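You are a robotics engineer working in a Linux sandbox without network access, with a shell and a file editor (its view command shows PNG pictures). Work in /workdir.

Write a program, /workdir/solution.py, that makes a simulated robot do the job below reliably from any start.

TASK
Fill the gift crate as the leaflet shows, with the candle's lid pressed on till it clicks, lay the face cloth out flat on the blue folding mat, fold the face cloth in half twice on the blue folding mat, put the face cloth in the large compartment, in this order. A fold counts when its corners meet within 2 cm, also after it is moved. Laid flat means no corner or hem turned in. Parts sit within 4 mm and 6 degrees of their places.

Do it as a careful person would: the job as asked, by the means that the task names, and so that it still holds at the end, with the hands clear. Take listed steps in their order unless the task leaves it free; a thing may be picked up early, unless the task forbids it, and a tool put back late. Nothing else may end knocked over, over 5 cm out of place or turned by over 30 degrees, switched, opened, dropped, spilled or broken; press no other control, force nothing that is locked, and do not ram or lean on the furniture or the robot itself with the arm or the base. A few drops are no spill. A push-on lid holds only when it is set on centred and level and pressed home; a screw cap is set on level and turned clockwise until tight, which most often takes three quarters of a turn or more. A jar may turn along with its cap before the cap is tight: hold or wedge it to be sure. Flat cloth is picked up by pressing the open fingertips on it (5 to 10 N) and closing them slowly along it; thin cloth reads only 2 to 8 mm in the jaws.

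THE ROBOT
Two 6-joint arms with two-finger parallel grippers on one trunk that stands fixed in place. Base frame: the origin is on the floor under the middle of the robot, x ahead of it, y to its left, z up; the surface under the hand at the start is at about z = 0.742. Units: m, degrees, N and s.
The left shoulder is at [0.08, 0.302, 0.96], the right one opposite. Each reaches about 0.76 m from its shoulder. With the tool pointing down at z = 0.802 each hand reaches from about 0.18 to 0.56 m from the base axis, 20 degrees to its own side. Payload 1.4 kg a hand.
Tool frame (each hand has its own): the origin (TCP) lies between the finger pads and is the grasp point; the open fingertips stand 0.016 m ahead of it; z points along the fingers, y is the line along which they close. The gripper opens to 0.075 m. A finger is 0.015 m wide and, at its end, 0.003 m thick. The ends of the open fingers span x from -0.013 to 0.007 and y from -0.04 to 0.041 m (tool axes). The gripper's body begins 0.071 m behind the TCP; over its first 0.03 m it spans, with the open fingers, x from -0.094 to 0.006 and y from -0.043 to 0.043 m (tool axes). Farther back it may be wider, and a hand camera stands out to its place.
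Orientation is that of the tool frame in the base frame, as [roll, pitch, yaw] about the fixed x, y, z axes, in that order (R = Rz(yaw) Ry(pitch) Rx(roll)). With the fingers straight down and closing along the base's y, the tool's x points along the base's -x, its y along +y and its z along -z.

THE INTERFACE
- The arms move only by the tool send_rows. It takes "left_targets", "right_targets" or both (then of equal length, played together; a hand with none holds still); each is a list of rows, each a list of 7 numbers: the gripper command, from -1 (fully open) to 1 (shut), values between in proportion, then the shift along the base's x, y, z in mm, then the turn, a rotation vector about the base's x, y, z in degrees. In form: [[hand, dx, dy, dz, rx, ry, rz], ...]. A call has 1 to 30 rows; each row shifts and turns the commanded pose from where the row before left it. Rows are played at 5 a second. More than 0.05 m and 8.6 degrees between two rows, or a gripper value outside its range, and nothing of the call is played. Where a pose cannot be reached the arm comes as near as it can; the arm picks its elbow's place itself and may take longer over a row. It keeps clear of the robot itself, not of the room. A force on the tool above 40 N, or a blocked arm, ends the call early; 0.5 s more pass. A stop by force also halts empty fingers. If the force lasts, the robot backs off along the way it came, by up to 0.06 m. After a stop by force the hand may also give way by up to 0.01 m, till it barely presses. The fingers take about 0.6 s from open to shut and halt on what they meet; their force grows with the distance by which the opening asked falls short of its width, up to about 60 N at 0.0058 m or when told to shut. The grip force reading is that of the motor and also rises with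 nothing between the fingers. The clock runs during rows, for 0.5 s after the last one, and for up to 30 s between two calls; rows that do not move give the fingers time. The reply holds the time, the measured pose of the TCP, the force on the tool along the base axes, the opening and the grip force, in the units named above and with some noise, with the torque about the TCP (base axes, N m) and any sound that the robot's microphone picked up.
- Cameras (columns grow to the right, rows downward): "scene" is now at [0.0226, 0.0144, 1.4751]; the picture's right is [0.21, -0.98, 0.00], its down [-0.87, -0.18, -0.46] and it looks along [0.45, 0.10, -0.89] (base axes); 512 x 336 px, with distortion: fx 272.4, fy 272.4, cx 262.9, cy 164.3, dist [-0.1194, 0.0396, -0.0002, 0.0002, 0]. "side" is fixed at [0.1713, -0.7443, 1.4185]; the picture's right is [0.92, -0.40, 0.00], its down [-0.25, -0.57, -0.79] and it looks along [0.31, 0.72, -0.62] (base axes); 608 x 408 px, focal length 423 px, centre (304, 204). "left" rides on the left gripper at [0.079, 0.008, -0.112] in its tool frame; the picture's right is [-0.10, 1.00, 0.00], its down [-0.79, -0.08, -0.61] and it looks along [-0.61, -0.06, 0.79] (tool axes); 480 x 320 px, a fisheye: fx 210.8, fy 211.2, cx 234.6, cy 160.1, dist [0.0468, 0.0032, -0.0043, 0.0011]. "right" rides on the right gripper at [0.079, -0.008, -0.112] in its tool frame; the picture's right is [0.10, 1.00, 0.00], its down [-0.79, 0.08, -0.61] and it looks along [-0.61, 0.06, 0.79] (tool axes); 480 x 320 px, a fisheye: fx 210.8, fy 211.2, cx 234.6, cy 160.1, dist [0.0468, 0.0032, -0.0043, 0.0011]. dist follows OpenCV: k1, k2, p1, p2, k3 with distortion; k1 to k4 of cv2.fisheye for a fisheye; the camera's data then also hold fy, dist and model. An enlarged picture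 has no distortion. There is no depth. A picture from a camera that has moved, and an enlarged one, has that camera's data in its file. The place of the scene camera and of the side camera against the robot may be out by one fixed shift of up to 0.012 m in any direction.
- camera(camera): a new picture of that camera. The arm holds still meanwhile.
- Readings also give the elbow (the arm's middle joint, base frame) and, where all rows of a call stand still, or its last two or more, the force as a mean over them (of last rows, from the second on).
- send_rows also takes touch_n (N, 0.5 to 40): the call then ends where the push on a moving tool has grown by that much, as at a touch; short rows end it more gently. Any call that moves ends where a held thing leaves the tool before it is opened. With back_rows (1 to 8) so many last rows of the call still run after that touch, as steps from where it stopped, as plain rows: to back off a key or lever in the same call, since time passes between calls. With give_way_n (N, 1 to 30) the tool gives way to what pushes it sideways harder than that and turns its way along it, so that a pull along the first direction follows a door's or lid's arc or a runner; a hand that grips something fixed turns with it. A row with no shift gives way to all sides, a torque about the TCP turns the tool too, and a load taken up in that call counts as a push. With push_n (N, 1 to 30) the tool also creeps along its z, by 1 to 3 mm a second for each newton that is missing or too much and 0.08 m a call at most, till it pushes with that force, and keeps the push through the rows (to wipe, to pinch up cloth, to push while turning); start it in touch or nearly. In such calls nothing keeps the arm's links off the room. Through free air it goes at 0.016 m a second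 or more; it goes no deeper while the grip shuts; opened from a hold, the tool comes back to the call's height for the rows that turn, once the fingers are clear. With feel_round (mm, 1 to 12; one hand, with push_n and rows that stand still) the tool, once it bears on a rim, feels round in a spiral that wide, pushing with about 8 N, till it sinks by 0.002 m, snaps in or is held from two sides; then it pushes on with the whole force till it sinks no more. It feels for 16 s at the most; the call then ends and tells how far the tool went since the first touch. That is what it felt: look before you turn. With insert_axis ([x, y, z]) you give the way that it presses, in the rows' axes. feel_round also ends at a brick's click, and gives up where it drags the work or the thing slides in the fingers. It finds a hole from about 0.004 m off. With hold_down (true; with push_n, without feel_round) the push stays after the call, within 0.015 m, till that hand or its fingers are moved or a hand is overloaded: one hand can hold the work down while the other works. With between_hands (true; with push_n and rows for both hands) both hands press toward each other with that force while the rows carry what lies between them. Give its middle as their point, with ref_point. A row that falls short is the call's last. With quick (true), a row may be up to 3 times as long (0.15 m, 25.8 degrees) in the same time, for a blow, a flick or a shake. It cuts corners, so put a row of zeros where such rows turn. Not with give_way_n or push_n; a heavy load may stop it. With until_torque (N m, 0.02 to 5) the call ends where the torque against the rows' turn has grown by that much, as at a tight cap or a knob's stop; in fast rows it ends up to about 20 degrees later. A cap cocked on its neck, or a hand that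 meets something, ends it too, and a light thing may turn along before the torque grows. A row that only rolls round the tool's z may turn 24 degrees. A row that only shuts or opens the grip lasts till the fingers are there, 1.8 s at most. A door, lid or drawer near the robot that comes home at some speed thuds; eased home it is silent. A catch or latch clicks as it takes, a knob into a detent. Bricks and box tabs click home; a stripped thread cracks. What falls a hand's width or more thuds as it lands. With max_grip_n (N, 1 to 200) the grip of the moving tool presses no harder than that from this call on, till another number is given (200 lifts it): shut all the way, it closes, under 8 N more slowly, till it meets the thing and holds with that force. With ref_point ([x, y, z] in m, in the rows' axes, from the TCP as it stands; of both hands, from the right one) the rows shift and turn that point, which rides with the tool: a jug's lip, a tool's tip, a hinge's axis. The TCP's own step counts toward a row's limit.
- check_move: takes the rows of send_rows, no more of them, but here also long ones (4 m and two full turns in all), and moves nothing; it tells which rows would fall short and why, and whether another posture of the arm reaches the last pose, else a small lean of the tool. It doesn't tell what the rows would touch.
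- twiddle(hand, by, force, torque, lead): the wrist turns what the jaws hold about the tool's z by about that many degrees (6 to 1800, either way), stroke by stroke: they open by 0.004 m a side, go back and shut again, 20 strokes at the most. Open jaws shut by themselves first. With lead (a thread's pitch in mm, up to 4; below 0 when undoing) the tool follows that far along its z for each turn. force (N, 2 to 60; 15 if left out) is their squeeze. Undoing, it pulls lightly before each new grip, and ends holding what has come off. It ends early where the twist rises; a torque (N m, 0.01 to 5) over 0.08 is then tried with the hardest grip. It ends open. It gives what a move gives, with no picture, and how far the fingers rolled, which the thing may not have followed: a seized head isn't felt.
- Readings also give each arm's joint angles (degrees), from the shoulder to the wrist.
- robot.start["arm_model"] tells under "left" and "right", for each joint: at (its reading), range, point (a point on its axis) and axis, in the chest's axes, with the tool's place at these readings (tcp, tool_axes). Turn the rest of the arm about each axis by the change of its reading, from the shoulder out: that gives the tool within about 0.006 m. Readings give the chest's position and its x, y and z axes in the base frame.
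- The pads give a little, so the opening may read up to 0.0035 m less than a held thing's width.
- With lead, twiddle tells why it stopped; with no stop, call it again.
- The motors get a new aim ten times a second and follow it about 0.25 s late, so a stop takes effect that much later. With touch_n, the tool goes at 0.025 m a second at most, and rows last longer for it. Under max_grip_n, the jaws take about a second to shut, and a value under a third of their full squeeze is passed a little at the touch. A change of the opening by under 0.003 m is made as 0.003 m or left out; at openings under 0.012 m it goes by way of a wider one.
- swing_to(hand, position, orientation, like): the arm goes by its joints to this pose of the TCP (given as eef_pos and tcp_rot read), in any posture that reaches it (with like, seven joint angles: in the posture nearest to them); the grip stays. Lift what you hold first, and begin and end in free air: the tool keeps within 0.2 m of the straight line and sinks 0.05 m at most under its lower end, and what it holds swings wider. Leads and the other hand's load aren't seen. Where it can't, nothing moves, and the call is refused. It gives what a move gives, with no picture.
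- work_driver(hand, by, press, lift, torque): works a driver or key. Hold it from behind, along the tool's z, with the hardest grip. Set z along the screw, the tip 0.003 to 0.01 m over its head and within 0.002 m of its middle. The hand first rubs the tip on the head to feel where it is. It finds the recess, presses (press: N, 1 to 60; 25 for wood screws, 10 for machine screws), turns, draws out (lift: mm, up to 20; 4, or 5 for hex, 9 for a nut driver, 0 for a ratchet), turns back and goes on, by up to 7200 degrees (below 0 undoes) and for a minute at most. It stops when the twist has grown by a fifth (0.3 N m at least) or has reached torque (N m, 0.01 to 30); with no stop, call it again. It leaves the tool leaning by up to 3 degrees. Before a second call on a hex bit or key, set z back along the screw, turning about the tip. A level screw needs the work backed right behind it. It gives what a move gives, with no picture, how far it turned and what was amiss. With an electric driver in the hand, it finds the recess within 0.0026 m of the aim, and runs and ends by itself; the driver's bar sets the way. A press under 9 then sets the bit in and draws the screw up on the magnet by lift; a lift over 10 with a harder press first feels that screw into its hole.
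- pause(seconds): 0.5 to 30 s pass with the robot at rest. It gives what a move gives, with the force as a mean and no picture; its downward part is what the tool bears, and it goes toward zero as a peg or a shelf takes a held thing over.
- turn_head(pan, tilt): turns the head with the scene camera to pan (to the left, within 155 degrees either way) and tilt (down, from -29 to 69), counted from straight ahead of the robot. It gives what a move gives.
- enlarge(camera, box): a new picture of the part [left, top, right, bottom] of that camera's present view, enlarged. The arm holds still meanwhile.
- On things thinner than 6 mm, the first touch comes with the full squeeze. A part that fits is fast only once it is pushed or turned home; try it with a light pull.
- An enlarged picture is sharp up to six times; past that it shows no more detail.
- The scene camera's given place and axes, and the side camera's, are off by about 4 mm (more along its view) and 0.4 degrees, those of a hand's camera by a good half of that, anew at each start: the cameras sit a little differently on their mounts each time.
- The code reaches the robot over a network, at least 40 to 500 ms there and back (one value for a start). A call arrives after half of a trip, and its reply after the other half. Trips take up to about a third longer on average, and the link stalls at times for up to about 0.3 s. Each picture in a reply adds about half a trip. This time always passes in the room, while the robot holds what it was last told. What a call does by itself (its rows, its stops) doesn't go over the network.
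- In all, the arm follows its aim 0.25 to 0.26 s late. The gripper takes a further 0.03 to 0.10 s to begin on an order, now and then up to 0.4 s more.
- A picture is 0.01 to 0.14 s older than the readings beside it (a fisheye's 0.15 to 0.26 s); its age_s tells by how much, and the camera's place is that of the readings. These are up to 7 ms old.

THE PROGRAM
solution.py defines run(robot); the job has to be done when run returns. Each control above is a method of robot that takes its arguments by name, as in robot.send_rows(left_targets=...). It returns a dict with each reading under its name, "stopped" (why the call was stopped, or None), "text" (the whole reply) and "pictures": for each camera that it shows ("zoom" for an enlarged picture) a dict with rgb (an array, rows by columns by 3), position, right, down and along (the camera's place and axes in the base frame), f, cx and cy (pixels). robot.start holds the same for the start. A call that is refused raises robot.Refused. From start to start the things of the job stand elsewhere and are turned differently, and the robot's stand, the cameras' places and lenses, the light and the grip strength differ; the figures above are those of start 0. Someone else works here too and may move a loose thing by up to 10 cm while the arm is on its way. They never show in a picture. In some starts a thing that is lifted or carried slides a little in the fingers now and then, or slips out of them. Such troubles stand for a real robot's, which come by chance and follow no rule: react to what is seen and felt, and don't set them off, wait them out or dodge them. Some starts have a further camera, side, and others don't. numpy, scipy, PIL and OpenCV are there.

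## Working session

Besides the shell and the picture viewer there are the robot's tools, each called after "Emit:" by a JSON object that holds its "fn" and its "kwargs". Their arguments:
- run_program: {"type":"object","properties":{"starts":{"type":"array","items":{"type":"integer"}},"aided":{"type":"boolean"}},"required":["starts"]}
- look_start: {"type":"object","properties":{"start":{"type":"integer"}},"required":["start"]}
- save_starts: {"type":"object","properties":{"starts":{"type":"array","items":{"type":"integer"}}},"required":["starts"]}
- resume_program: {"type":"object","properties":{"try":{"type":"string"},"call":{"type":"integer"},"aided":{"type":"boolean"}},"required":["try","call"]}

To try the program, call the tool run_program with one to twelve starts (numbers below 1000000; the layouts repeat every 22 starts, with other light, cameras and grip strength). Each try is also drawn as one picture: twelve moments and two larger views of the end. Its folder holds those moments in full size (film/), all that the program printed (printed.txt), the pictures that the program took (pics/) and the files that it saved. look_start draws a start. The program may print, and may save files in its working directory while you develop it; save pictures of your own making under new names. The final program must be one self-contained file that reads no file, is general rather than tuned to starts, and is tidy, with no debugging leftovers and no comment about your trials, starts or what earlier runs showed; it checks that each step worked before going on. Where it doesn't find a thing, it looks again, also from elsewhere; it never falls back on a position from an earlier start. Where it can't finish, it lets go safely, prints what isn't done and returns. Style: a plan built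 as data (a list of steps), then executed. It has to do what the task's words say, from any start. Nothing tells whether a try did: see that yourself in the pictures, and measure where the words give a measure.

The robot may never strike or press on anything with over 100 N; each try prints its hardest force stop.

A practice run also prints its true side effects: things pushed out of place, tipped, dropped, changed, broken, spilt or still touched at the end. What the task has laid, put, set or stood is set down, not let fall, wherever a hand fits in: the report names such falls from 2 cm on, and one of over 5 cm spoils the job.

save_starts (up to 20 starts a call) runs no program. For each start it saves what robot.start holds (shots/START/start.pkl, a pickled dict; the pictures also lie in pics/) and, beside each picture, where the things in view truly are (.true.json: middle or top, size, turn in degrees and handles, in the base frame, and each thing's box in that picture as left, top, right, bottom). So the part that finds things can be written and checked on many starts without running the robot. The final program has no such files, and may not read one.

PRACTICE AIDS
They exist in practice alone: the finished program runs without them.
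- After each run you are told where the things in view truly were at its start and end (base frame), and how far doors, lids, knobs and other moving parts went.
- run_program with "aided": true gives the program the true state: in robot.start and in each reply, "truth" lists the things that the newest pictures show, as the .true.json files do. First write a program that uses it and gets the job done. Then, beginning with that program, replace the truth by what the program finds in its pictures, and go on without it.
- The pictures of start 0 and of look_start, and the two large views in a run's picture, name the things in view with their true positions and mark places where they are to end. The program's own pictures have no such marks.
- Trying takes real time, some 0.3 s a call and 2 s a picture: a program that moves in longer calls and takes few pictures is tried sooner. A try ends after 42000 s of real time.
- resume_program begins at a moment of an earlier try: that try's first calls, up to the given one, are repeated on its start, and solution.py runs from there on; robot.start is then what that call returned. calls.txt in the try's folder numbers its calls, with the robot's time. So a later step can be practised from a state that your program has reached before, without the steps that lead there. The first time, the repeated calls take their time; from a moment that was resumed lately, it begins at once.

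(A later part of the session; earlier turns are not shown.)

```bash
cd /workdir; cat src/h_outline.py
```

```text
# ---------------------------------------------------------------- seeing the cloth

CLOTH_SIDE = 0.276
CLOTH_THICKNESS = 0.004
ENDS = {"far": 1.0, "near": -1.0}


@dataclass
class Corner:
    """A corner of the cloth's outline, the way it points, and its flaw: under 1 where it is sharp and square."""
    point: np.ndarray
    outward: np.ndarray
    flaw: float


class Outline:
    """The outline of the cloth, or of a piece of it, in one picture: a point every millimetre, counter-clockwise from above."""

    def __init__(self, view, z, piece=None):
        mask = largest_blob(cv2.GaussianBlur(np.float32(view.mask("cloth") if piece is None else piece), (0, 0), 1) > 0.5)
        if mask.sum() < 300:
            raise Failed("the face cloth is not to be seen")
        contour = max(cv2.findContours(np.uint8(mask), cv2.RETR_EXTERNAL, cv2.CHAIN_APPROX_NONE)[0], key=len)[:, 0]
        points = view.on_plane(ndimage.gaussian_filter1d(np.float64(contour), 1, 0, mode="wrap"), z)
        way = np.cumsum(norm(points - np.roll(points, 1, 0)))
        self.points = np.stack([np.interp(np.arange(0, way[-1], 0.001), way, x, period=way[-1]) for x in points.T], 1)
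        self.openness = cv2.contourArea(np.float32(self.points[:, :2])) / CLOTH_SIDE ** 2
        self.middle = self.points.mean(0)
        self.normals = np.cross(unit(self.ahead(3) - self.ahead(-3)), UP)
        beside = view.project(self.points + 0.005 * self.normals)
        self.free = view.lookup(~view.fingers, beside)
        self.corners = self.find_corners()
        self.view = view

    def top(self):
        """The outline of the top layer: the largest piece of the cloth that no edge crosses."""
        view = self.view
        cloth, shade = view.mask("cloth"), np.log(view.rgb.mean(2) + 0.01)
        millimetre = 0.001 * view.focal[0] / norm(self.middle - view.pose.p)
        across, down = (cv2.GaussianBlur(shade, (0, 0), x * millimetre, sigmaY=y * millimetre) for x, y in ((1, 4), (4, 1)))
        slope, size = millimetre * np.hypot(np.gradient(across, axis=1), np.gradient(down, axis=0)), int(5 * millimetre) | 1
        piece = grow(largest_blob(shrink(cloth & (slope < max(0.016, 3 * np.median(slope[cloth]))), size)), 2 * size - 1)
        return Outline(view, MAT_Z + CLOTH_THICKNESS / max(0.25, self.openness), piece)

    def ahead(self, millimetres):
        return np.roll(self.points, -millimetres, 0)

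    def turning(self, near, far):
        """The angle by which the outline turns between its stretches so far before and behind each point."""
        before, after = self.ahead(-near) - self.ahead(-far), self.ahead(far) - self.ahead(near)
        return wrap(bearing(after.T) - bearing(before.T))

    def find_corners(self):
        tight, wide = self.turning(0, 6), self.turning(5, 20)
        hidden = ndimage.uniform_filter1d(np.float64(~self.free), 41, mode="wrap")
        flaws = np.maximum(68 - tight, 0) / 15 + ((wide - 88) / 25) ** 2 + ((self.turning(20, 45) - 95) / 65) ** 2 + 5 * hidden
        outward = unit(unit(self.ahead(-5) - self.ahead(-25)) + unit(self.ahead(5) - self.ahead(25)))
        peaks = (tight == ndimage.maximum_filter1d(tight, 25, mode="wrap")) & (wide > 35)
        return [Corner(self.points[i], outward[i], flaws[i]) for i in np.flatnonzero(peaks)]

    def quad(self):
        """The four outermost corners of a cloth that lies about square to the robot, by end and side."""
        tips = {(end, hand): np.argmax(self.points @ (x, y, 0)) for end, x in ENDS.items() for hand, y in SIDE.items()}
        flaws, quad = np.abs(self.turning(5, 20) - 90) / 10, {}
        for (end, hand), i in tips.items():
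            sides = [unit(self.points[i] - self.points[j]) for key, j in tips.items() if (key[0] == end) != (key[1] == hand)]
            quad[end, hand] = Corner(self.points[i], unit(sum(sides)), flaws[i])
        return quad

    def measures(self, depth, width, tolerance):
        """Whether the outline is a rectangle of these shares of the cloth's side."""
        far_left, far_right, near_left, near_right = (corner.point for corner in self.quad().values())
        sides = norm(np.array([far_left - near_left, far_right - near_right, far_left - far_right, near_left - near_right]))
        return (np.abs(sides - CLOTH_SIDE * np.repeat((depth, width), 2)).max() < tolerance
                and abs(self.openness - depth * width) < 0.06)

    def scatter(self, corner, z):
        """How far apart the top layer's corner, which is that high, and those that stick out from under it are."""
        turning, distances = self.turning(0, 3), norm(self.points - corner.point)
        sharp = (turning == ndimage.maximum_filter1d(turning, 5, mode="wrap")) & (turning > 24 + 600 * distances)
        tips = self.points[sharp & (distances < 0.045) & (self.normals @ corner.outward > 0.85)]
        top, *seen = self.view.on_plane(self.view.project(np.r_[[corner.point], tips]), z)
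        tips = np.array([top] + [tip for tip, raised in zip(tips, seen) if norm(raised - top) > 0.004])[:, :2]
        return norm(tips[:, None] - tips).max() - 0.002

    def fold_error(self, layers):
        """How far apart the corners of a fold are, by those that show and by how far the top one is from its crease."""
        whole, top, errors = self.quad(), self.top().quad(), []
        hems = [(("near", hand), ("far", hand)) for hand in HANDS] if layers == 2 else [(("near", "left"), ("near", "right"))]
        for free, creased in hems:
            hem = top[free].point - top[creased].point
            along = 0.8 * (2 * norm(hem) + 0.005 * layers - CLOTH_SIDE)
            across = (top[free].point - whole[free].point) @ np.cross(unit(hem), UP)
            errors += [np.hypot(along, 0.8 * across), self.scatter(top[free], MAT_Z + 0.005 * layers)]
        return max(errors)

    def outermost(self, way):
        """The tip of the outline that lies farthest that way."""
        return Corner(self.points[np.argmax(self.points @ way)], way, 0)

    def longest_way(self):
        """The direction, toward the left, in which the outline is longest, and that length."""
        return max(((way, np.ptp(self.points @ way)) for way in map(direction, range(0, 180, 5))), key=lambda pair: pair[1])

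    def triangle(self):
        """The left end, the upper corner at the tip and the right end, if the cloth lies doubled along its diagonal."""
        way, length = self.longest_way()
        left, right = self.outermost(way), self.outermost(-way)
        across = np.cross(unit(left.point - right.point), UP)
        across *= np.sign((self.middle - left.point) @ across)
        heights = (self.points - left.point) @ across
        if length > 1.1 * CLOTH_SIDE and heights.min() > -0.07 and heights.max() > 0.12 and 0.42 < self.openness < 0.66:
            return left, self.top().outermost(across), right
        return None

    def nearest(self, point):
        return self.points[np.argmin(norm(self.points - point))]

    def stretch(self, point, inward, depth):
        """The numbers of the outline's points round this one that lie no deeper inward than so much."""
        offsets = self.points - self.nearest(point)
        return np.flatnonzero(self.free & (norm(offsets) < 0.075) & (offsets @ inward < depth))[::3]

    def shift_in(self, view, stretch, reach, drag=0.0):
        """How far off a stretch of the outline, dragged so far, shows in another picture; None if it isn't within reach."""
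        steps = np.arange(-reach, reach + 1e-6, 0.001)
        shifts = np.array([(x, y, 0) for x in steps for y in steps])
        evidence = (2.0 * view.mask("cloth") - 1) * ~view.fingers
        votes = np.concatenate([np.sign(depth) * view.lookup(evidence, view.project(
            shifts[:, None] + (self.points + drag - depth * self.normals)[stretch])) for depth in (-0.005, -0.0015, 0.0015, 0.005)], 1)
        scores = votes.sum(1) / (np.abs(votes).sum(1) + 0.3 * votes.shape[1]) - 4 * norm(shifts)
        return shifts[scores.argmax()] if scores.max() > 0.3 else None
```

```bash
cd /workdir && cmp solution.py dev/fallback_049.py && echo same && wc solution.py && ls runs | tail -5 && df -h /workdir | tail -1
```

```text
same
  2767  17387 142032 solution.py
049_start1041
049_start1042
049_start1043
049_start1044
049_start1045
/dev/vda        252G   80G  2.1G  98% /
```

```bash
cd /workdir && cat src/i_cloth.py
```

```text
# ---------------------------------------------------------------- handling the cloth

HOVER = 0.07
PINCH_FORCE = 8
RELEASE_WIDTH = 0.046
TURNS = (0, -15, 15, -30, 30, -45, 45)
FOLD_ERROR = 0.019
MOST_STROKES = 80

# the arc of a fold of so many layers: share of the way, and height
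ARCS = {1: ((0.05, 0.03), (0.21, 0.07), (0.47, 0.087), (0.68, 0.064), (0.815, 0.042), (0.95, 0.026), (1, 0.014)),
        2: ((0.05, 0.03), (0.21, 0.08), (0.47, 0.105), (0.68, 0.095), (0.85, 0.075), (0.936, 0.056), (0.976, 0.038), (1, 0.021))}


@dataclass
class Nip:
    """A pinch: where the outer finger meets the cloth's edge, the way into the cloth, and how much of it is gathered.

    The inner finger stays on its spot, the anchor, while the outer one pushes the edge up into a ridge against it.
    """
    edge: np.ndarray
    inward: np.ndarray
    bite: float
    layers: int = 1

    def __post_init__(self):
        self.thickness = self.layers * CLOTH_THICKNESS
        self.width = self.bite + 0.008
        self.anchor = at_height(self.edge + self.bite * self.inward, MAT_Z)
        self.facing = bearing(-self.inward)
        self.lean = -np.degrees(np.arcsin(self.thickness / self.width))
        self.station = Station(self.anchor - self.width / 2 * self.inward, self.facing, self.lean, (9, 0), self.width)
        self.closing = self.inward * (self.width / 2 - min(self.thickness, 0.011))
        self.least, self.most = {1: 0.001, 2: 0.0032, 4: 0.0069}[self.layers], FULL_OPENING
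        self.exact = self.layers < 4

    def stroke(self, points, facing, lean, give=45, haste=1.0):
        """Stations from this pinch through the points, turning on the way to the facing and the lean."""
        way = np.cumsum(norm(np.diff([self.anchor] + points, axis=0)))
        return [self.station] + [Station(point, self.facing + min(1, 2 * share) * wrap(facing - self.facing),
                                         self.lean + min(1, haste * share) * (lean - self.lean), (30 / self.layers, give))
                                 for point, share in zip(points, way / way[-1])]


class Ridge(Nip):
    """A pinch with both fingers on the cloth, which meet at the anchor and raise a ridge in its upper layers."""

    def __post_init__(self):
        super().__post_init__()
        self.width, self.lean, self.closing, self.exact = 0.032, 0.0, 0 * UP, False
        self.anchor = at_height(self.anchor, self.edge[2] - CLOTH_THICKNESS / 2)
        self.station = Station(self.anchor, self.facing, 0.0, (9, 0), self.width)
        self.most = 0.0058


def corner_nip(corner, turn, bite=0.036, kind=Nip, layers=1):
    """A pinch on the corner that closes along its diagonal, or turned from that by up to 45 degrees."""
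    hem = about(UP, 135 * np.sign(turn)) @ corner.outward
    return kind(corner.point + bite * abs(turn) / 81 * hem, about(UP, turn) @ -corner.outward, bite * (1 - abs(turn) / 270), layers)


def side_nip(outline, hand, distance, bite, layers):
    """A pinch on the left or right edge of the folded cloth, at that distance from its far end."""
    quad = outline.quad()
    far = quad["far", hand].point
    along = unit(far - quad["near", hand].point)
    return Nip(outline.nearest(far - distance * along), SIDE[hand] * np.cross(along, UP), bite, layers)


def folding(nip, onto, lean, lead, drag=0 * UP):
    """Stations that carry the pinched edge over in an arc and lay it on the one opposite, with a lead for what springs back.

    The whole cloth may first be dragged some way, for which the hand goes a little farther.
    """
    arc = ((-0.045, 0.012),) * bool(drag.any()) + ARCS[nip.layers]
    points = [nip.anchor + drag + share * (onto.anchor + lead - nip.anchor) + height * UP for share, height in arc]
    return nip.stroke(points, bearing(onto.inward), lean, 30, 1.4)


@dataclass
class Stroke:
    """What one hand does with the cloth: its pinch, the same pinch where the edge is to lie, and its poses on the way there.

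    After that it opens and draws off. The cloth comes along by the drag before it is folded.
    """
    cost: float
    arm: Arm
    nip: Nip
    onto: Nip
    poses: list
    after: list
    drag: np.ndarray

    def shift(self, offset):
        self.poses, self.after = ([pose.shifted(offset) for pose in poses] for poses in (self.poses, self.after))


def feasible(strokes):
    return max((stroke.cost for stroke in strokes), default=np.inf) < np.inf


def cheapest(strokes):
    """The cheapest of the strokes, or the first that is easy."""
    best = None
    for stroke in strokes:
        best = stroke if best is None or stroke.cost < best.cost else best
        if best.cost < 1.2:
            break
    return best


def hand_gap(strokes):
    """How near the two hands come to each other, as the robot reckons it."""
    return hand_gaps({s.arm.hand: stack([s.arm.chain.forward(s.arm.joints_for(pose)[0]) for pose in s.poses]) for s in strokes}).min()


def both_hands(stroke):
    """Of the strokes that each hand can make with its pinch turned this way or that, the cheapest two that leave room."""
    stroke = cache(stroke)
    best = [cheapest(stroke(hand, turn) for turn in TURNS[:5]) for hand in HANDS]
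    if not feasible(best) or hand_gap(best) > 0.037:
        return best
    pairs = filter(feasible, product(*([stroke(hand, turn) for turn in TURNS] for hand in HANDS)))
    return next((pair for pair in sorted(pairs, key=lambda pair: pair[0].cost + pair[1].cost) if hand_gap(pair) > 0.045), [])


class Folder:
    """Spreads, folds and stows the face cloth."""

    def __init__(self, bench):
        self.bench, self.rig, self.arms = bench, bench.rig, bench.arms
        self.crate = bench.parts["crate"]
        self.outline, self.near_misses, self.balked, self.strokes_made = None, 0, False, 0

    def spread(self):
        self.look(1)
        self.near_misses = 0
        for bite in (0.036, 0.05, 0.064):
            if self.lies_in(2):
                self.rework(self.by_top_corners(bite))
        for _ in range(4):
            if self.lay_out():
                return
            self.shake_out()
        raise Failed("the face cloth does not come out flat")

    def lay_out(self):
        """Lays the cloth out by the ends of a hem for as long as that opens it; returns whether it has come out flat."""
        mishaps = 0
        for _ in range(6):
            if self.lies_in(1) and feasible(self.first_fold()):
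                return True
            self.near_misses += self.outline.openness > 0.9
            strokes = [] if self.is_stowed() or self.lies_in(4) else self.by_tip() or self.by_two_corners()
            if not feasible(strokes) or mishaps == 3:
                break
            if not self.rework(strokes):
                mishaps += 1
            elif len(strokes) == 2 and self.outline.openness < 0.6:
                break
        return self.lies_in(1)

    def shake_out(self):
        """Opens a cloth that shows no hem.

        Trailed by a corner, it ends in the opposite one. Laid down by these two, it makes a triangle with the others at its tip.
        """
        for kind in (Ridge, Nip, Nip):
            if self.rework(self.by_one_corner(kind)) and self.outline.longest_way()[1] > 1.2 * CLOTH_SIDE:
                break
        if self.outline.longest_way()[1] > 1.1 * CLOTH_SIDE and not self.by_tip():
            self.rework(self.by_diagonal())

    def rework(self, strokes):
        """Carries the strokes out if there is a way, and looks again; returns whether they went through."""
        done = feasible(strokes) and self.perform(strokes)
        self.look(1)
        return done

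    def fold(self, layers):
        """Folds the cloth, which lies in so many layers, in half."""
        for _ in range(4):
            self.perform(self.first_fold() if layers == 1 else self.second_fold(), onto_itself=True)
            self.look(2 * layers)
            if self.is_folded(2 * layers):
                return
            if not self.is_folded(layers):
                break
        raise Failed("the corners of the face cloth do not meet")

    def stow(self):
        for _ in range(4):
            self.perform(self.stowing())
            self.look(4)
            if self.is_stowed() and self.outline.fold_error(4) < FOLD_ERROR + 0.001:
                return
            if not self.lies_in(4):
                break
        raise Failed("the face cloth does not lie folded in the large compartment")

    def look(self, layers):
        """Takes the cloth's outline from the head, with the hands out of the way."""
        self.bench.fixtures["heap"].pose = None
        self.bench.find(self.crate)
        z = MAT_Z + layers * CLOTH_THICKNESS / 2
        for pan in (0, 35, -35):
            try:
                view = self.rig.turn_head(pan, HEAD_TILT) if pan else self.rig.look("scene")
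                places = view.on_plane(np.dstack(np.indices(view.size[::-1])[::-1]), z)
                rough = Outline(view, z, view.mask("cloth") & (norm(places - self.bench.mat.p) < 0.75))
                self.outline = Outline(self.rig.look("scene", rough.points, 0.03), z)
                return
            except Failed:
                continue
            finally:
                if pan:
                    self.rig.turn_head(0, HEAD_TILT)
        raise Failed("the face cloth is not to be seen")

    def lies_in(self, layers):
        """Whether the cloth lies on the mat in so many flat layers. Each lay leaves its corners a little more pleated."""
        outline, corners = self.outline, self.outline.quad().values()
        beyond = (np.abs(self.bench.mat.local(outline.points)[:, :2]) - MAT_HALF).max()
        if layers == 1:
            return (outline.measures(1, 1, 0.022) and beyond < 0.003 and outline.top().openness > outline.openness - 0.06
                    and max(corner.flaw for corner in corners) < 2.5 + 0.5 * min(self.near_misses, 3))
        return beyond < 0.05 and (outline.measures(0.5, 1, 0.024) if layers == 2 else outline.measures(0.52, 0.52, 0.03))

    def is_folded(self, layers):
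        return self.lies_in(layers) and (layers == 1 or self.outline.fold_error(layers) < FOLD_ERROR)

    def is_stowed(self):
        beyond = np.abs(self.crate.pose.local(self.outline.points)[:, :2] - COMPARTMENT[:2]).max()
        return beyond < 0.115 and 0.17 < self.outline.openness < 0.33

    def by_two_corners(self):
        """The strokes that lay the cloth out by two corners, or first bring one of these within reach."""
        for corners, over in self.hems():
            strokes = both_hands(partial(self.laying, corners, over, ()))
            if not strokes:
                continue
            worst = max(strokes, key=lambda stroke: stroke.cost)
            side, base, corner = SIDE[worst.arm.hand], worst.arm.chain.base, corners[worst.arm.hand]
            x = np.clip(corner.point[0], 0.3, 0.42)
            spot = np.array([x, base[1] - side * np.sqrt(0.48 ** 2 - (x - base[0]) ** 2), MAT_Z])
            astray = (corner.point - spot)[1] * side < 0.02 and norm(corner.point - spot) > 0.02
            if worst.cost > 2.2 and astray and self.outline.openness < 0.75:
                stroke = self.trailing(corner, [(corner.point + spot) / 2 + 0.02 * UP, spot + 0.007 * UP])
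                if stroke.cost < np.inf:
                    return [stroke]
            if worst.cost < np.inf:
                return strokes
        return []

    def by_top_corners(self, bite):
        """The strokes that undo the first fold. Their pinches keep off the lower layer's edge, which would come along."""
        quad = self.outline.top().quad()
        overhang = max(2 * norm(quad["near", hand].point - quad["far", hand].point) + 0.01 - CLOTH_SIDE for hand in HANDS)
        corners = {hand: quad["near", hand] for hand in HANDS}
        return both_hands(partial(self.laying, corners, True, HANDS, bite=bite + np.clip(0.7 * overhang, 0, 0.016)))

    def by_one_corner(self, kind):
        """The stroke that hangs the cloth from one corner and trails it from the left toward the crate, as far as it can."""
        outline, mat = self.outline.top() if kind is Ridge else self.outline, self.bench.mat
        corners = sorted(outline.corners, key=lambda corner: min(corner.flaw, 4) - 20 * corner.point @ direction(115))
        last = -0.09 - mat.p[1] / 2
        ways = (list(mat([(-0.05, last + length, 0.37), (-0.05, last + 0.45 * length, 0.13), (-0.05, last, 0.007)]))
                for length in (0.42, 0.25, 0.1))
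        strokes = (self.trailing(corner, [at_height(corner.point, MAT_Z + 0.15)] + way, kind) for way in ways for corner in corners[:2])
        return next(([stroke] for stroke in strokes if stroke.cost < np.inf), [])

    def by_diagonal(self):
        """The strokes that lift the cloth by its two ends and draw it over the mat, with the other corners trailing."""
        way, length = self.outline.longest_way()

        def stroke(hand, turn):
            side = SIDE[hand]
            nip, y = corner_nip(self.outline.outermost(side * way), turn), 0.05 + side * (length / 2 - 0.036)
            lay = list(self.bench.mat([(x, y, z) for x, z in ((-0.13, 0.29), (-0.15, 0.25), (-0.08, 0.17), (0.02, 0.06), (0.07, 0.011))]))
            return self.plan(hand, nip, nip.stroke([nip.anchor + 0.04 * UP] + lay, 90 * side + turn, 0), cost=abs(turn) / 30)

        return both_hands(stroke)

    def by_tip(self):
        """The strokes that lay a triangle out by the upper corner at its tip and by one of its ends."""
        triangle = self.outline.triangle()
        hems = [(triangle[1:], "left"), (triangle[:2], "right")] if triangle else []
        for (left, right), on_top in hems:
            gap = left.point - right.point
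            over = np.cross(gap, self.outline.middle - right.point)[2] < 0
            strokes = both_hands(partial(self.laying, {"left": left, "right": right}, over, [on_top])) if gap[1] > 0.12 else []
            if feasible(strokes):
                return strokes
        return []

    def hems(self):
        """Pairs of sharp corners that may be the ends of one hem, best first.

        Each comes as a corner for each hand, and whether the cloth turns over when it is laid out by them.
        """
        corners, hems = self.outline.corners, []
        for i, first in enumerate(corners):
            between = np.inf
            for second in corners[i + 1:] + corners[:i]:
                flaw, gap = max(first.flaw, second.flaw), second.point - first.point
                if (flaw < min(2.5, between - 0.3) and 0.13 < norm(gap) < 1.07 * CLOTH_SIDE and abs(gap[1]) > 0.08
                        and np.cross(gap, self.outline.middle - first.point)[2] > 0):
                    over = gap[1] < 0
                    # what a fold or a lay has left undone has its free corners at the near end
                    rank = first.flaw + second.flaw - 3 * abs(gap[1]) + over * (0.4 if self.outline.openness > 0.9 else -0.4)
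                    hems.append((rank, dict(zip(HANDS, (first, second) if over else (second, first))), over))
                between = min(between, second.flaw)
        hems = [hem[1:] for hem in sorted(hems, key=lambda hem: hem[0])[:3]]
        if self.outline.openness > 0.8:
            hems += [({hand: self.outline.quad()[end, hand] for hand in HANDS}, end == "near") for end in ENDS]
        return hems

    def plan(self, hand, nip, stations, onto=None, cost=0.0, drag=0 * UP):
        last, outward = stations[-1], -onto.inward if onto else 0 * UP
        after = [replace(last, point=last.point + off, width=RELEASE_WIDTH) for off in (0, 0.02 * outward + 0.015 * UP)]
        effort, poses = plan_stroke(self.arms[hand], stations + after, self.bench.things())
        return Stroke(cost + effort, self.arms[hand], nip, onto, poses[:len(stations)], poses[len(stations):], drag)

    def laying(self, corners, over, on_top, hand, turn, bite=0.036):
        """The stroke that hangs the cloth from a hand's corner over the mat's near edge and draws it to the far one.

        The hands listed in `on_top` take their corner off other layers.
        """
        mat, side = self.bench.mat, SIDE[hand]
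        far = CLOTH_SIDE / 2 + 0.002 - 0.012 * over - 0.16 * max(0, mat.p[0] - self.arms["right"].errors[9] - 0.44)
        place = Corner(mat((far, side * (CLOTH_SIDE / 2 + 0.006) - 0.004, 0)), mat.R @ unit((1, side, 0)), 0)
        nip, end = corner_nip(corners[hand], turn, bite, Ridge if hand in on_top else Nip), corner_nip(place, -turn if over else turn, bite)
        x, y, _ = mat.local(end.anchor)
        lay = list(mat([(-0.13, y, 0.3), (-0.17, y, 0.29), (-0.165, y, 0.25), (-0.11, y, 0.19),
                        (0, y, 0.1), (x - 0.03, y, 0.035), (x, y, CLOTH_THICKNESS + 0.007)]))
        lift = [nip.anchor + 0.04 * UP, at_height(0.6 * nip.anchor + 0.4 * lay[0], MAT_Z + 0.2)]
        return self.plan(hand, nip, nip.stroke(lift + lay, end.facing + 180 * over, 30 * over), end, abs(turn) / 15)

    def trailing(self, corner, points, kind=Nip):
        """The stroke of either hand that lifts the corner and trails it through the points."""
        way = unit(at_height(points[-1] - points[-2], 0))

        def stroke(hand, turn):
            nip = corner_nip(corner, turn, kind=kind)
            facing = nip.facing + np.clip(wrap(bearing(way) + turn - nip.facing), -45, 45)
            return self.plan(hand, nip, nip.stroke([nip.anchor + 0.02 * UP] + points, facing, 0), cost=abs(turn) / 45)

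        return cheapest(stroke(hand, turn) for turn in TURNS for hand in HANDS)

    def first_fold(self):
        """The strokes that lay the far corners on the near ones, after drawing these far enough from the trunk for a hand.

        They aim a little to the left, since the second fold pushes its inner layer out. They stop short if the pinches
        are askew, since the hem then curls under and unrolls when it is let go.
        """
        quad = self.outline.quad()
        lacking = np.clip(TRUNK_X + self.arms["right"].errors[9] + 0.133 - quad["near", "left"].point[0], 0, 0.1)

        def stroke(drag, short, hand, turn):
            nip, onto = corner_nip(quad["far", hand], turn, 0.019), corner_nip(quad["near", hand], -turn, 0.019)
            lead = (short - 0.011 - 0.006 * SIDE[hand], 0.0068 + 0.0008 * SIDE[hand], 0)
            return self.plan(hand, nip, folding(nip, onto, 30, lead, drag), onto, abs(turn) / 10, drag)

        for drag in (lacking * EX, lacking / 2 * EX, 0 * EX):
            strokes = both_hands(partial(stroke, drag, 0.0))
            if feasible(strokes) or not drag.any():
                break
        askew = sum(abs(wrap(s.nip.facing - bearing(quad["far", s.arm.hand].outward))) for s in strokes)
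        return both_hands(partial(stroke, drag, 0.0005 * min(askew, 30))) if askew > 1 else strokes

    def second_fold(self):
        """The stroke that lays the right end on the left one. It is the high part of its arc that decides where the crease forms."""
        onto, nip = (side_nip(self.outline, hand, 0.084, 0.025, 2) for hand in HANDS)

        def stroke(hand, tilt):
            arc = folding(nip, onto, 40, (0.003 + 0.004 * SIDE[hand], 0.0062, 0))
            stations = [replace(station, tilt=(tilt, 12)) for station in arc]
            return self.plan(hand, nip, stations, onto, ((tilt - 17) / 35) ** 2 + 0.5 * (hand == "right"))

        return [min((stroke(hand, tilt) for hand in HANDS for tilt in (17, 25, 32, 40)), key=lambda stroke: stroke.cost)]

    def stowing(self):
        """The stroke that holds the four corners together, hangs the cloth into the large compartment and draws it flat."""
        crate, corner = self.crate.pose, self.outline.quad()["near", "left"]
        slope = ((-0.053, 0.2), (-0.053, 0.155), (-0.028, 0.1), (0.007, 0.057), (0.029, 0.04), (0.033, 0.027))
        lay = list(crate([COMPARTMENT + (0.003 - out, 0.003 + out, z) for out, z in slope]))

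        def stroke(hand, turn):
            nip = corner_nip(corner, turn, 0.056, layers=4)
            lift = [nip.anchor + 0.05 * UP, nip.anchor + 0.2 * UP + 0.08 * nip.inward, at_height((nip.anchor + lay[0]) / 2, MAT_Z + 0.235)]
            return self.plan(hand, nip, nip.stroke(lift + lay, crate.yaw + 137 + turn, 0, 25), cost=abs(turn) / 5)

        return [cheapest(stroke(hand, turn) for turn in TURNS[:6] for hand in HANDS[::-1])]

    def perform(self, strokes, onto_itself=False):
        """Carries the strokes out as far as they go and leaves the hands clear; returns whether they went through."""
        if not feasible(strokes):
            raise Failed("there is no way to take the face cloth as it lies")
        self.strokes_made += 1
        if self.strokes_made > MOST_STROKES:
            raise Failed("the face cloth has been taken up too often")
        try:
            self.pinch(strokes)
            self.carry(strokes, onto_itself)
            if onto_itself:
                self.line_up(strokes)
            self.let_go(strokes)
            return True
        except Failed as failure:
            print(f"face cloth: {failure}")
            return False
        finally:
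            self.free_hands()

    def pinch(self, strokes):
        """Finds the edge anew from each hand, presses the open fingertips on it and closes them slowly.

        Right after a pinch that was given up, it goes by the head's new look alone if need be, and takes spare layers too.
        """
        rig, picky, self.balked = self.rig, not self.balked, True
        self.bench.travel({s.arm.hand: s.poses[0].raised(HOVER) for s in strokes},
                          {s.arm.hand: s.nip.width for s in strokes}, ease=4)
        tools = {}
        for s in strokes:
            rig.come_to_rest(s.arm)
            stretch = self.outline.stretch(s.nip.edge, s.nip.inward, 0.045)
            shift = self.outline.shift_in(rig.look(s.arm.hand), stretch, 0.012 if s.nip.exact else 0.02)
            if shift is None and picky:
                raise Failed("it is no longer where it was")
            tools[s.arm.hand] = s.poses[0] if shift is None else s.poses[0].shifted(shift * s.nip.exact)
        self.bear_down(tools)
        shut = {s.arm.hand: s.arm.aim.shifted(s.nip.closing) for s in strokes}
        felt = [np.clip(s.arm.pose(TIP)[2] - s.poses[0](TIP)[2], -0.004, 0.004) for s in strokes]
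        if rig.move(shut, rows=6, widths=dict.fromkeys(shut, 0.0), rest=1):
            rig.grip(dict.fromkeys(shut, 0.0))
        if not all(s.nip.least < s.arm.opening < (s.nip.most if picky else FULL_OPENING) for s in strokes):
            rig.move({hand: tool.raised(0.005) for hand, tool in tools.items()}, rows=3,
                     widths={s.arm.hand: s.nip.width for s in strokes})
            raise Failed("the jaws did not get the layers that they should")
        self.balked = False
        for s, height in zip(strokes, felt):
            s.shift(height * UP)
            s.poses[0] = s.arm.pose.raised(0.005)

    def bear_down(self, tools):
        """Lowers the open fingertips to these poses, and on till they press.

        An arm is stiffer the nearer its hand is. Each step ends downward, so that the joints' friction stays the same.
        """
        arms = {hand: self.arms[hand] for hand in tools}
        idle = {hand: arm.force[2] for hand, arm in arms.items()}
        give = {hand: norm((tools[hand].p - arm.chain.base)[:2]) ** 2 / 300 for hand, arm in arms.items()}
        ways = {hand: [tool.raised(0.015), tool.raised(0.003 + 0.018 * abs(tool.R[2, 1]) - PINCH_FORCE * give[hand])]
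                for hand, tool in tools.items()}
        if self.rig.move(ways, 0.1, 2, rest=2, max_grip_n=200):
            raise Failed("a hand was stopped on its way to it")
        for _ in range(4):
            missing = {hand: PINCH_FORCE + idle[hand] - arm.force[2] for hand, arm in arms.items()}
            rises = {hand: np.clip(-lack * give[hand], -0.006, 0.004) for hand, lack in missing.items() if not -4.5 < lack < 2.5}
            if not rises:
                break
            self.rig.move({hand: [arms[hand].aim.raised(rise + extra * (rise > 0)) for extra in (0.004, 0)]
                           for hand, rise in rises.items()}, rest=2)

    def carry(self, strokes, onto_itself):
        """Takes the hands through their poses.

        If the cloth slips from one of them, the other still lays it down; a fold that is not nearly done it takes back.
        """
        stopped = self.rig.move({s.arm.hand: s.poses[1:len(s.poses) - 2 * s.nip.layers * onto_itself] for s in strokes}, 0.15, ease=3)
        if not stopped:
            return
        self.rig.call("pause", seconds=0.5)
        if any(s.arm.opening > 0.001 for s in strokes):
            reached = np.argmin([norm(pose.p - strokes[0].arm.pose.p) for pose in strokes[0].poses[:-1]])
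            back = onto_itself and reached < len(strokes[0].poses) - 4
            self.rig.move({s.arm.hand: s.poses[reached::-1] if back else s.poses[reached + 1:] for s in strokes}, 0.15, ease=2)
        raise Failed(stopped)

    def line_up(self, strokes):
        """Lays the corners where the hands now see the lower ones, which the pinch and the carrying have shifted."""
        self.rig.call("pause", seconds=0.5)
        for s in strokes:
            stretch = self.outline.stretch(s.onto.edge, s.onto.inward, 0.028)
            shift = self.outline.shift_in(self.rig.look(s.arm.hand), stretch, 0.024, s.drag)
            if shift is not None:
                s.shift(shift)
        self.rig.move({s.arm.hand: s.poses[-2 * s.nip.layers:] for s in strokes}, 0.08, ease=3)

    def let_go(self, strokes):
        opened, off = ({s.arm.hand: s.after[i] for s in strokes} for i in (0, 1))
        self.rig.move(opened, rows=3, rest=3, widths=dict.fromkeys(opened, RELEASE_WIDTH))
        self.rig.move({hand: [pose, pose.raised(0.035)] for hand, pose in off.items()}, 0.08)

    def free_hands(self):
        """Lowers what cloth is still held, opens the jaws and lifts the hands clear."""
        rig = self.rig
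        holding = {hand: arm.aim.at_height(MAT_Z + 0.07) for hand, arm in self.arms.items()
                   if arm.width == 0 and arm.opening > 0.001 and arm.pose.p[2] > MAT_Z + 0.09}
        if holding:
            rig.move(holding, 0.12)
        shut = {hand: RELEASE_WIDTH for hand, arm in self.arms.items() if arm.width == 0}
        if shut:
            rig.grip(shut)
        low = {hand: arm.aim.at_height(MAT_Z + 0.11) for hand, arm in self.arms.items() if arm.aim.p[2] < MAT_Z + 0.1}
        if len(low) == 2:
            low["left"] = low["left"].shifted(0.05 * EY)
        if low:
            rig.move(low, 0.15)
        for arm in self.arms.values():
            rig.take_bearings(arm)
```

```bash
cd /workdir && du -sh runs 2>/dev/null; du -sh runs/049_* | tail -12; for r in $(ls runs | cut -c1-3 | sort -u); do echo -n "$r:$(du -smc runs/${r}_* | tail -1 | cut -f1) "; done; echo; du -sh /tmp 2>/dev/null; du -sh shots view dev 2>/dev/null
```

```text
78G	runs
44M	runs/049_start1034
43M	runs/049_start1035
43M	runs/049_start1036
50M	runs/049_start1037
39M	runs/049_start1038
41M	runs/049_start1039
60M	runs/049_start1040
49M	runs/049_start1041
38M	runs/049_start1042
38M	runs/049_start1043
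48M	runs/049_start1044
76M	runs/049_start1045
003:10 004:57 005:33 006:151 007:2 008:29 009:56 010:29 011:29 012:767 013:103 014:1003 015:1735 016:762 017:2716 018:1449 019:1380 020:1562 021:1443 022:3210 023:2108 024:1619 025:33 026:33 027:33 028:33 029:1565 030:2823 031:2739 032:19 033:1321 034:3381 035:5191 036:504 037:892 038:1340 039:9306 040:2988 041:177 042:129 043:5382 044:1690 045:7300 046:4091 047:3472 048:3777 049:563 
4.0M	/tmp
128M	shots
254M	view
1.3M	dev
```

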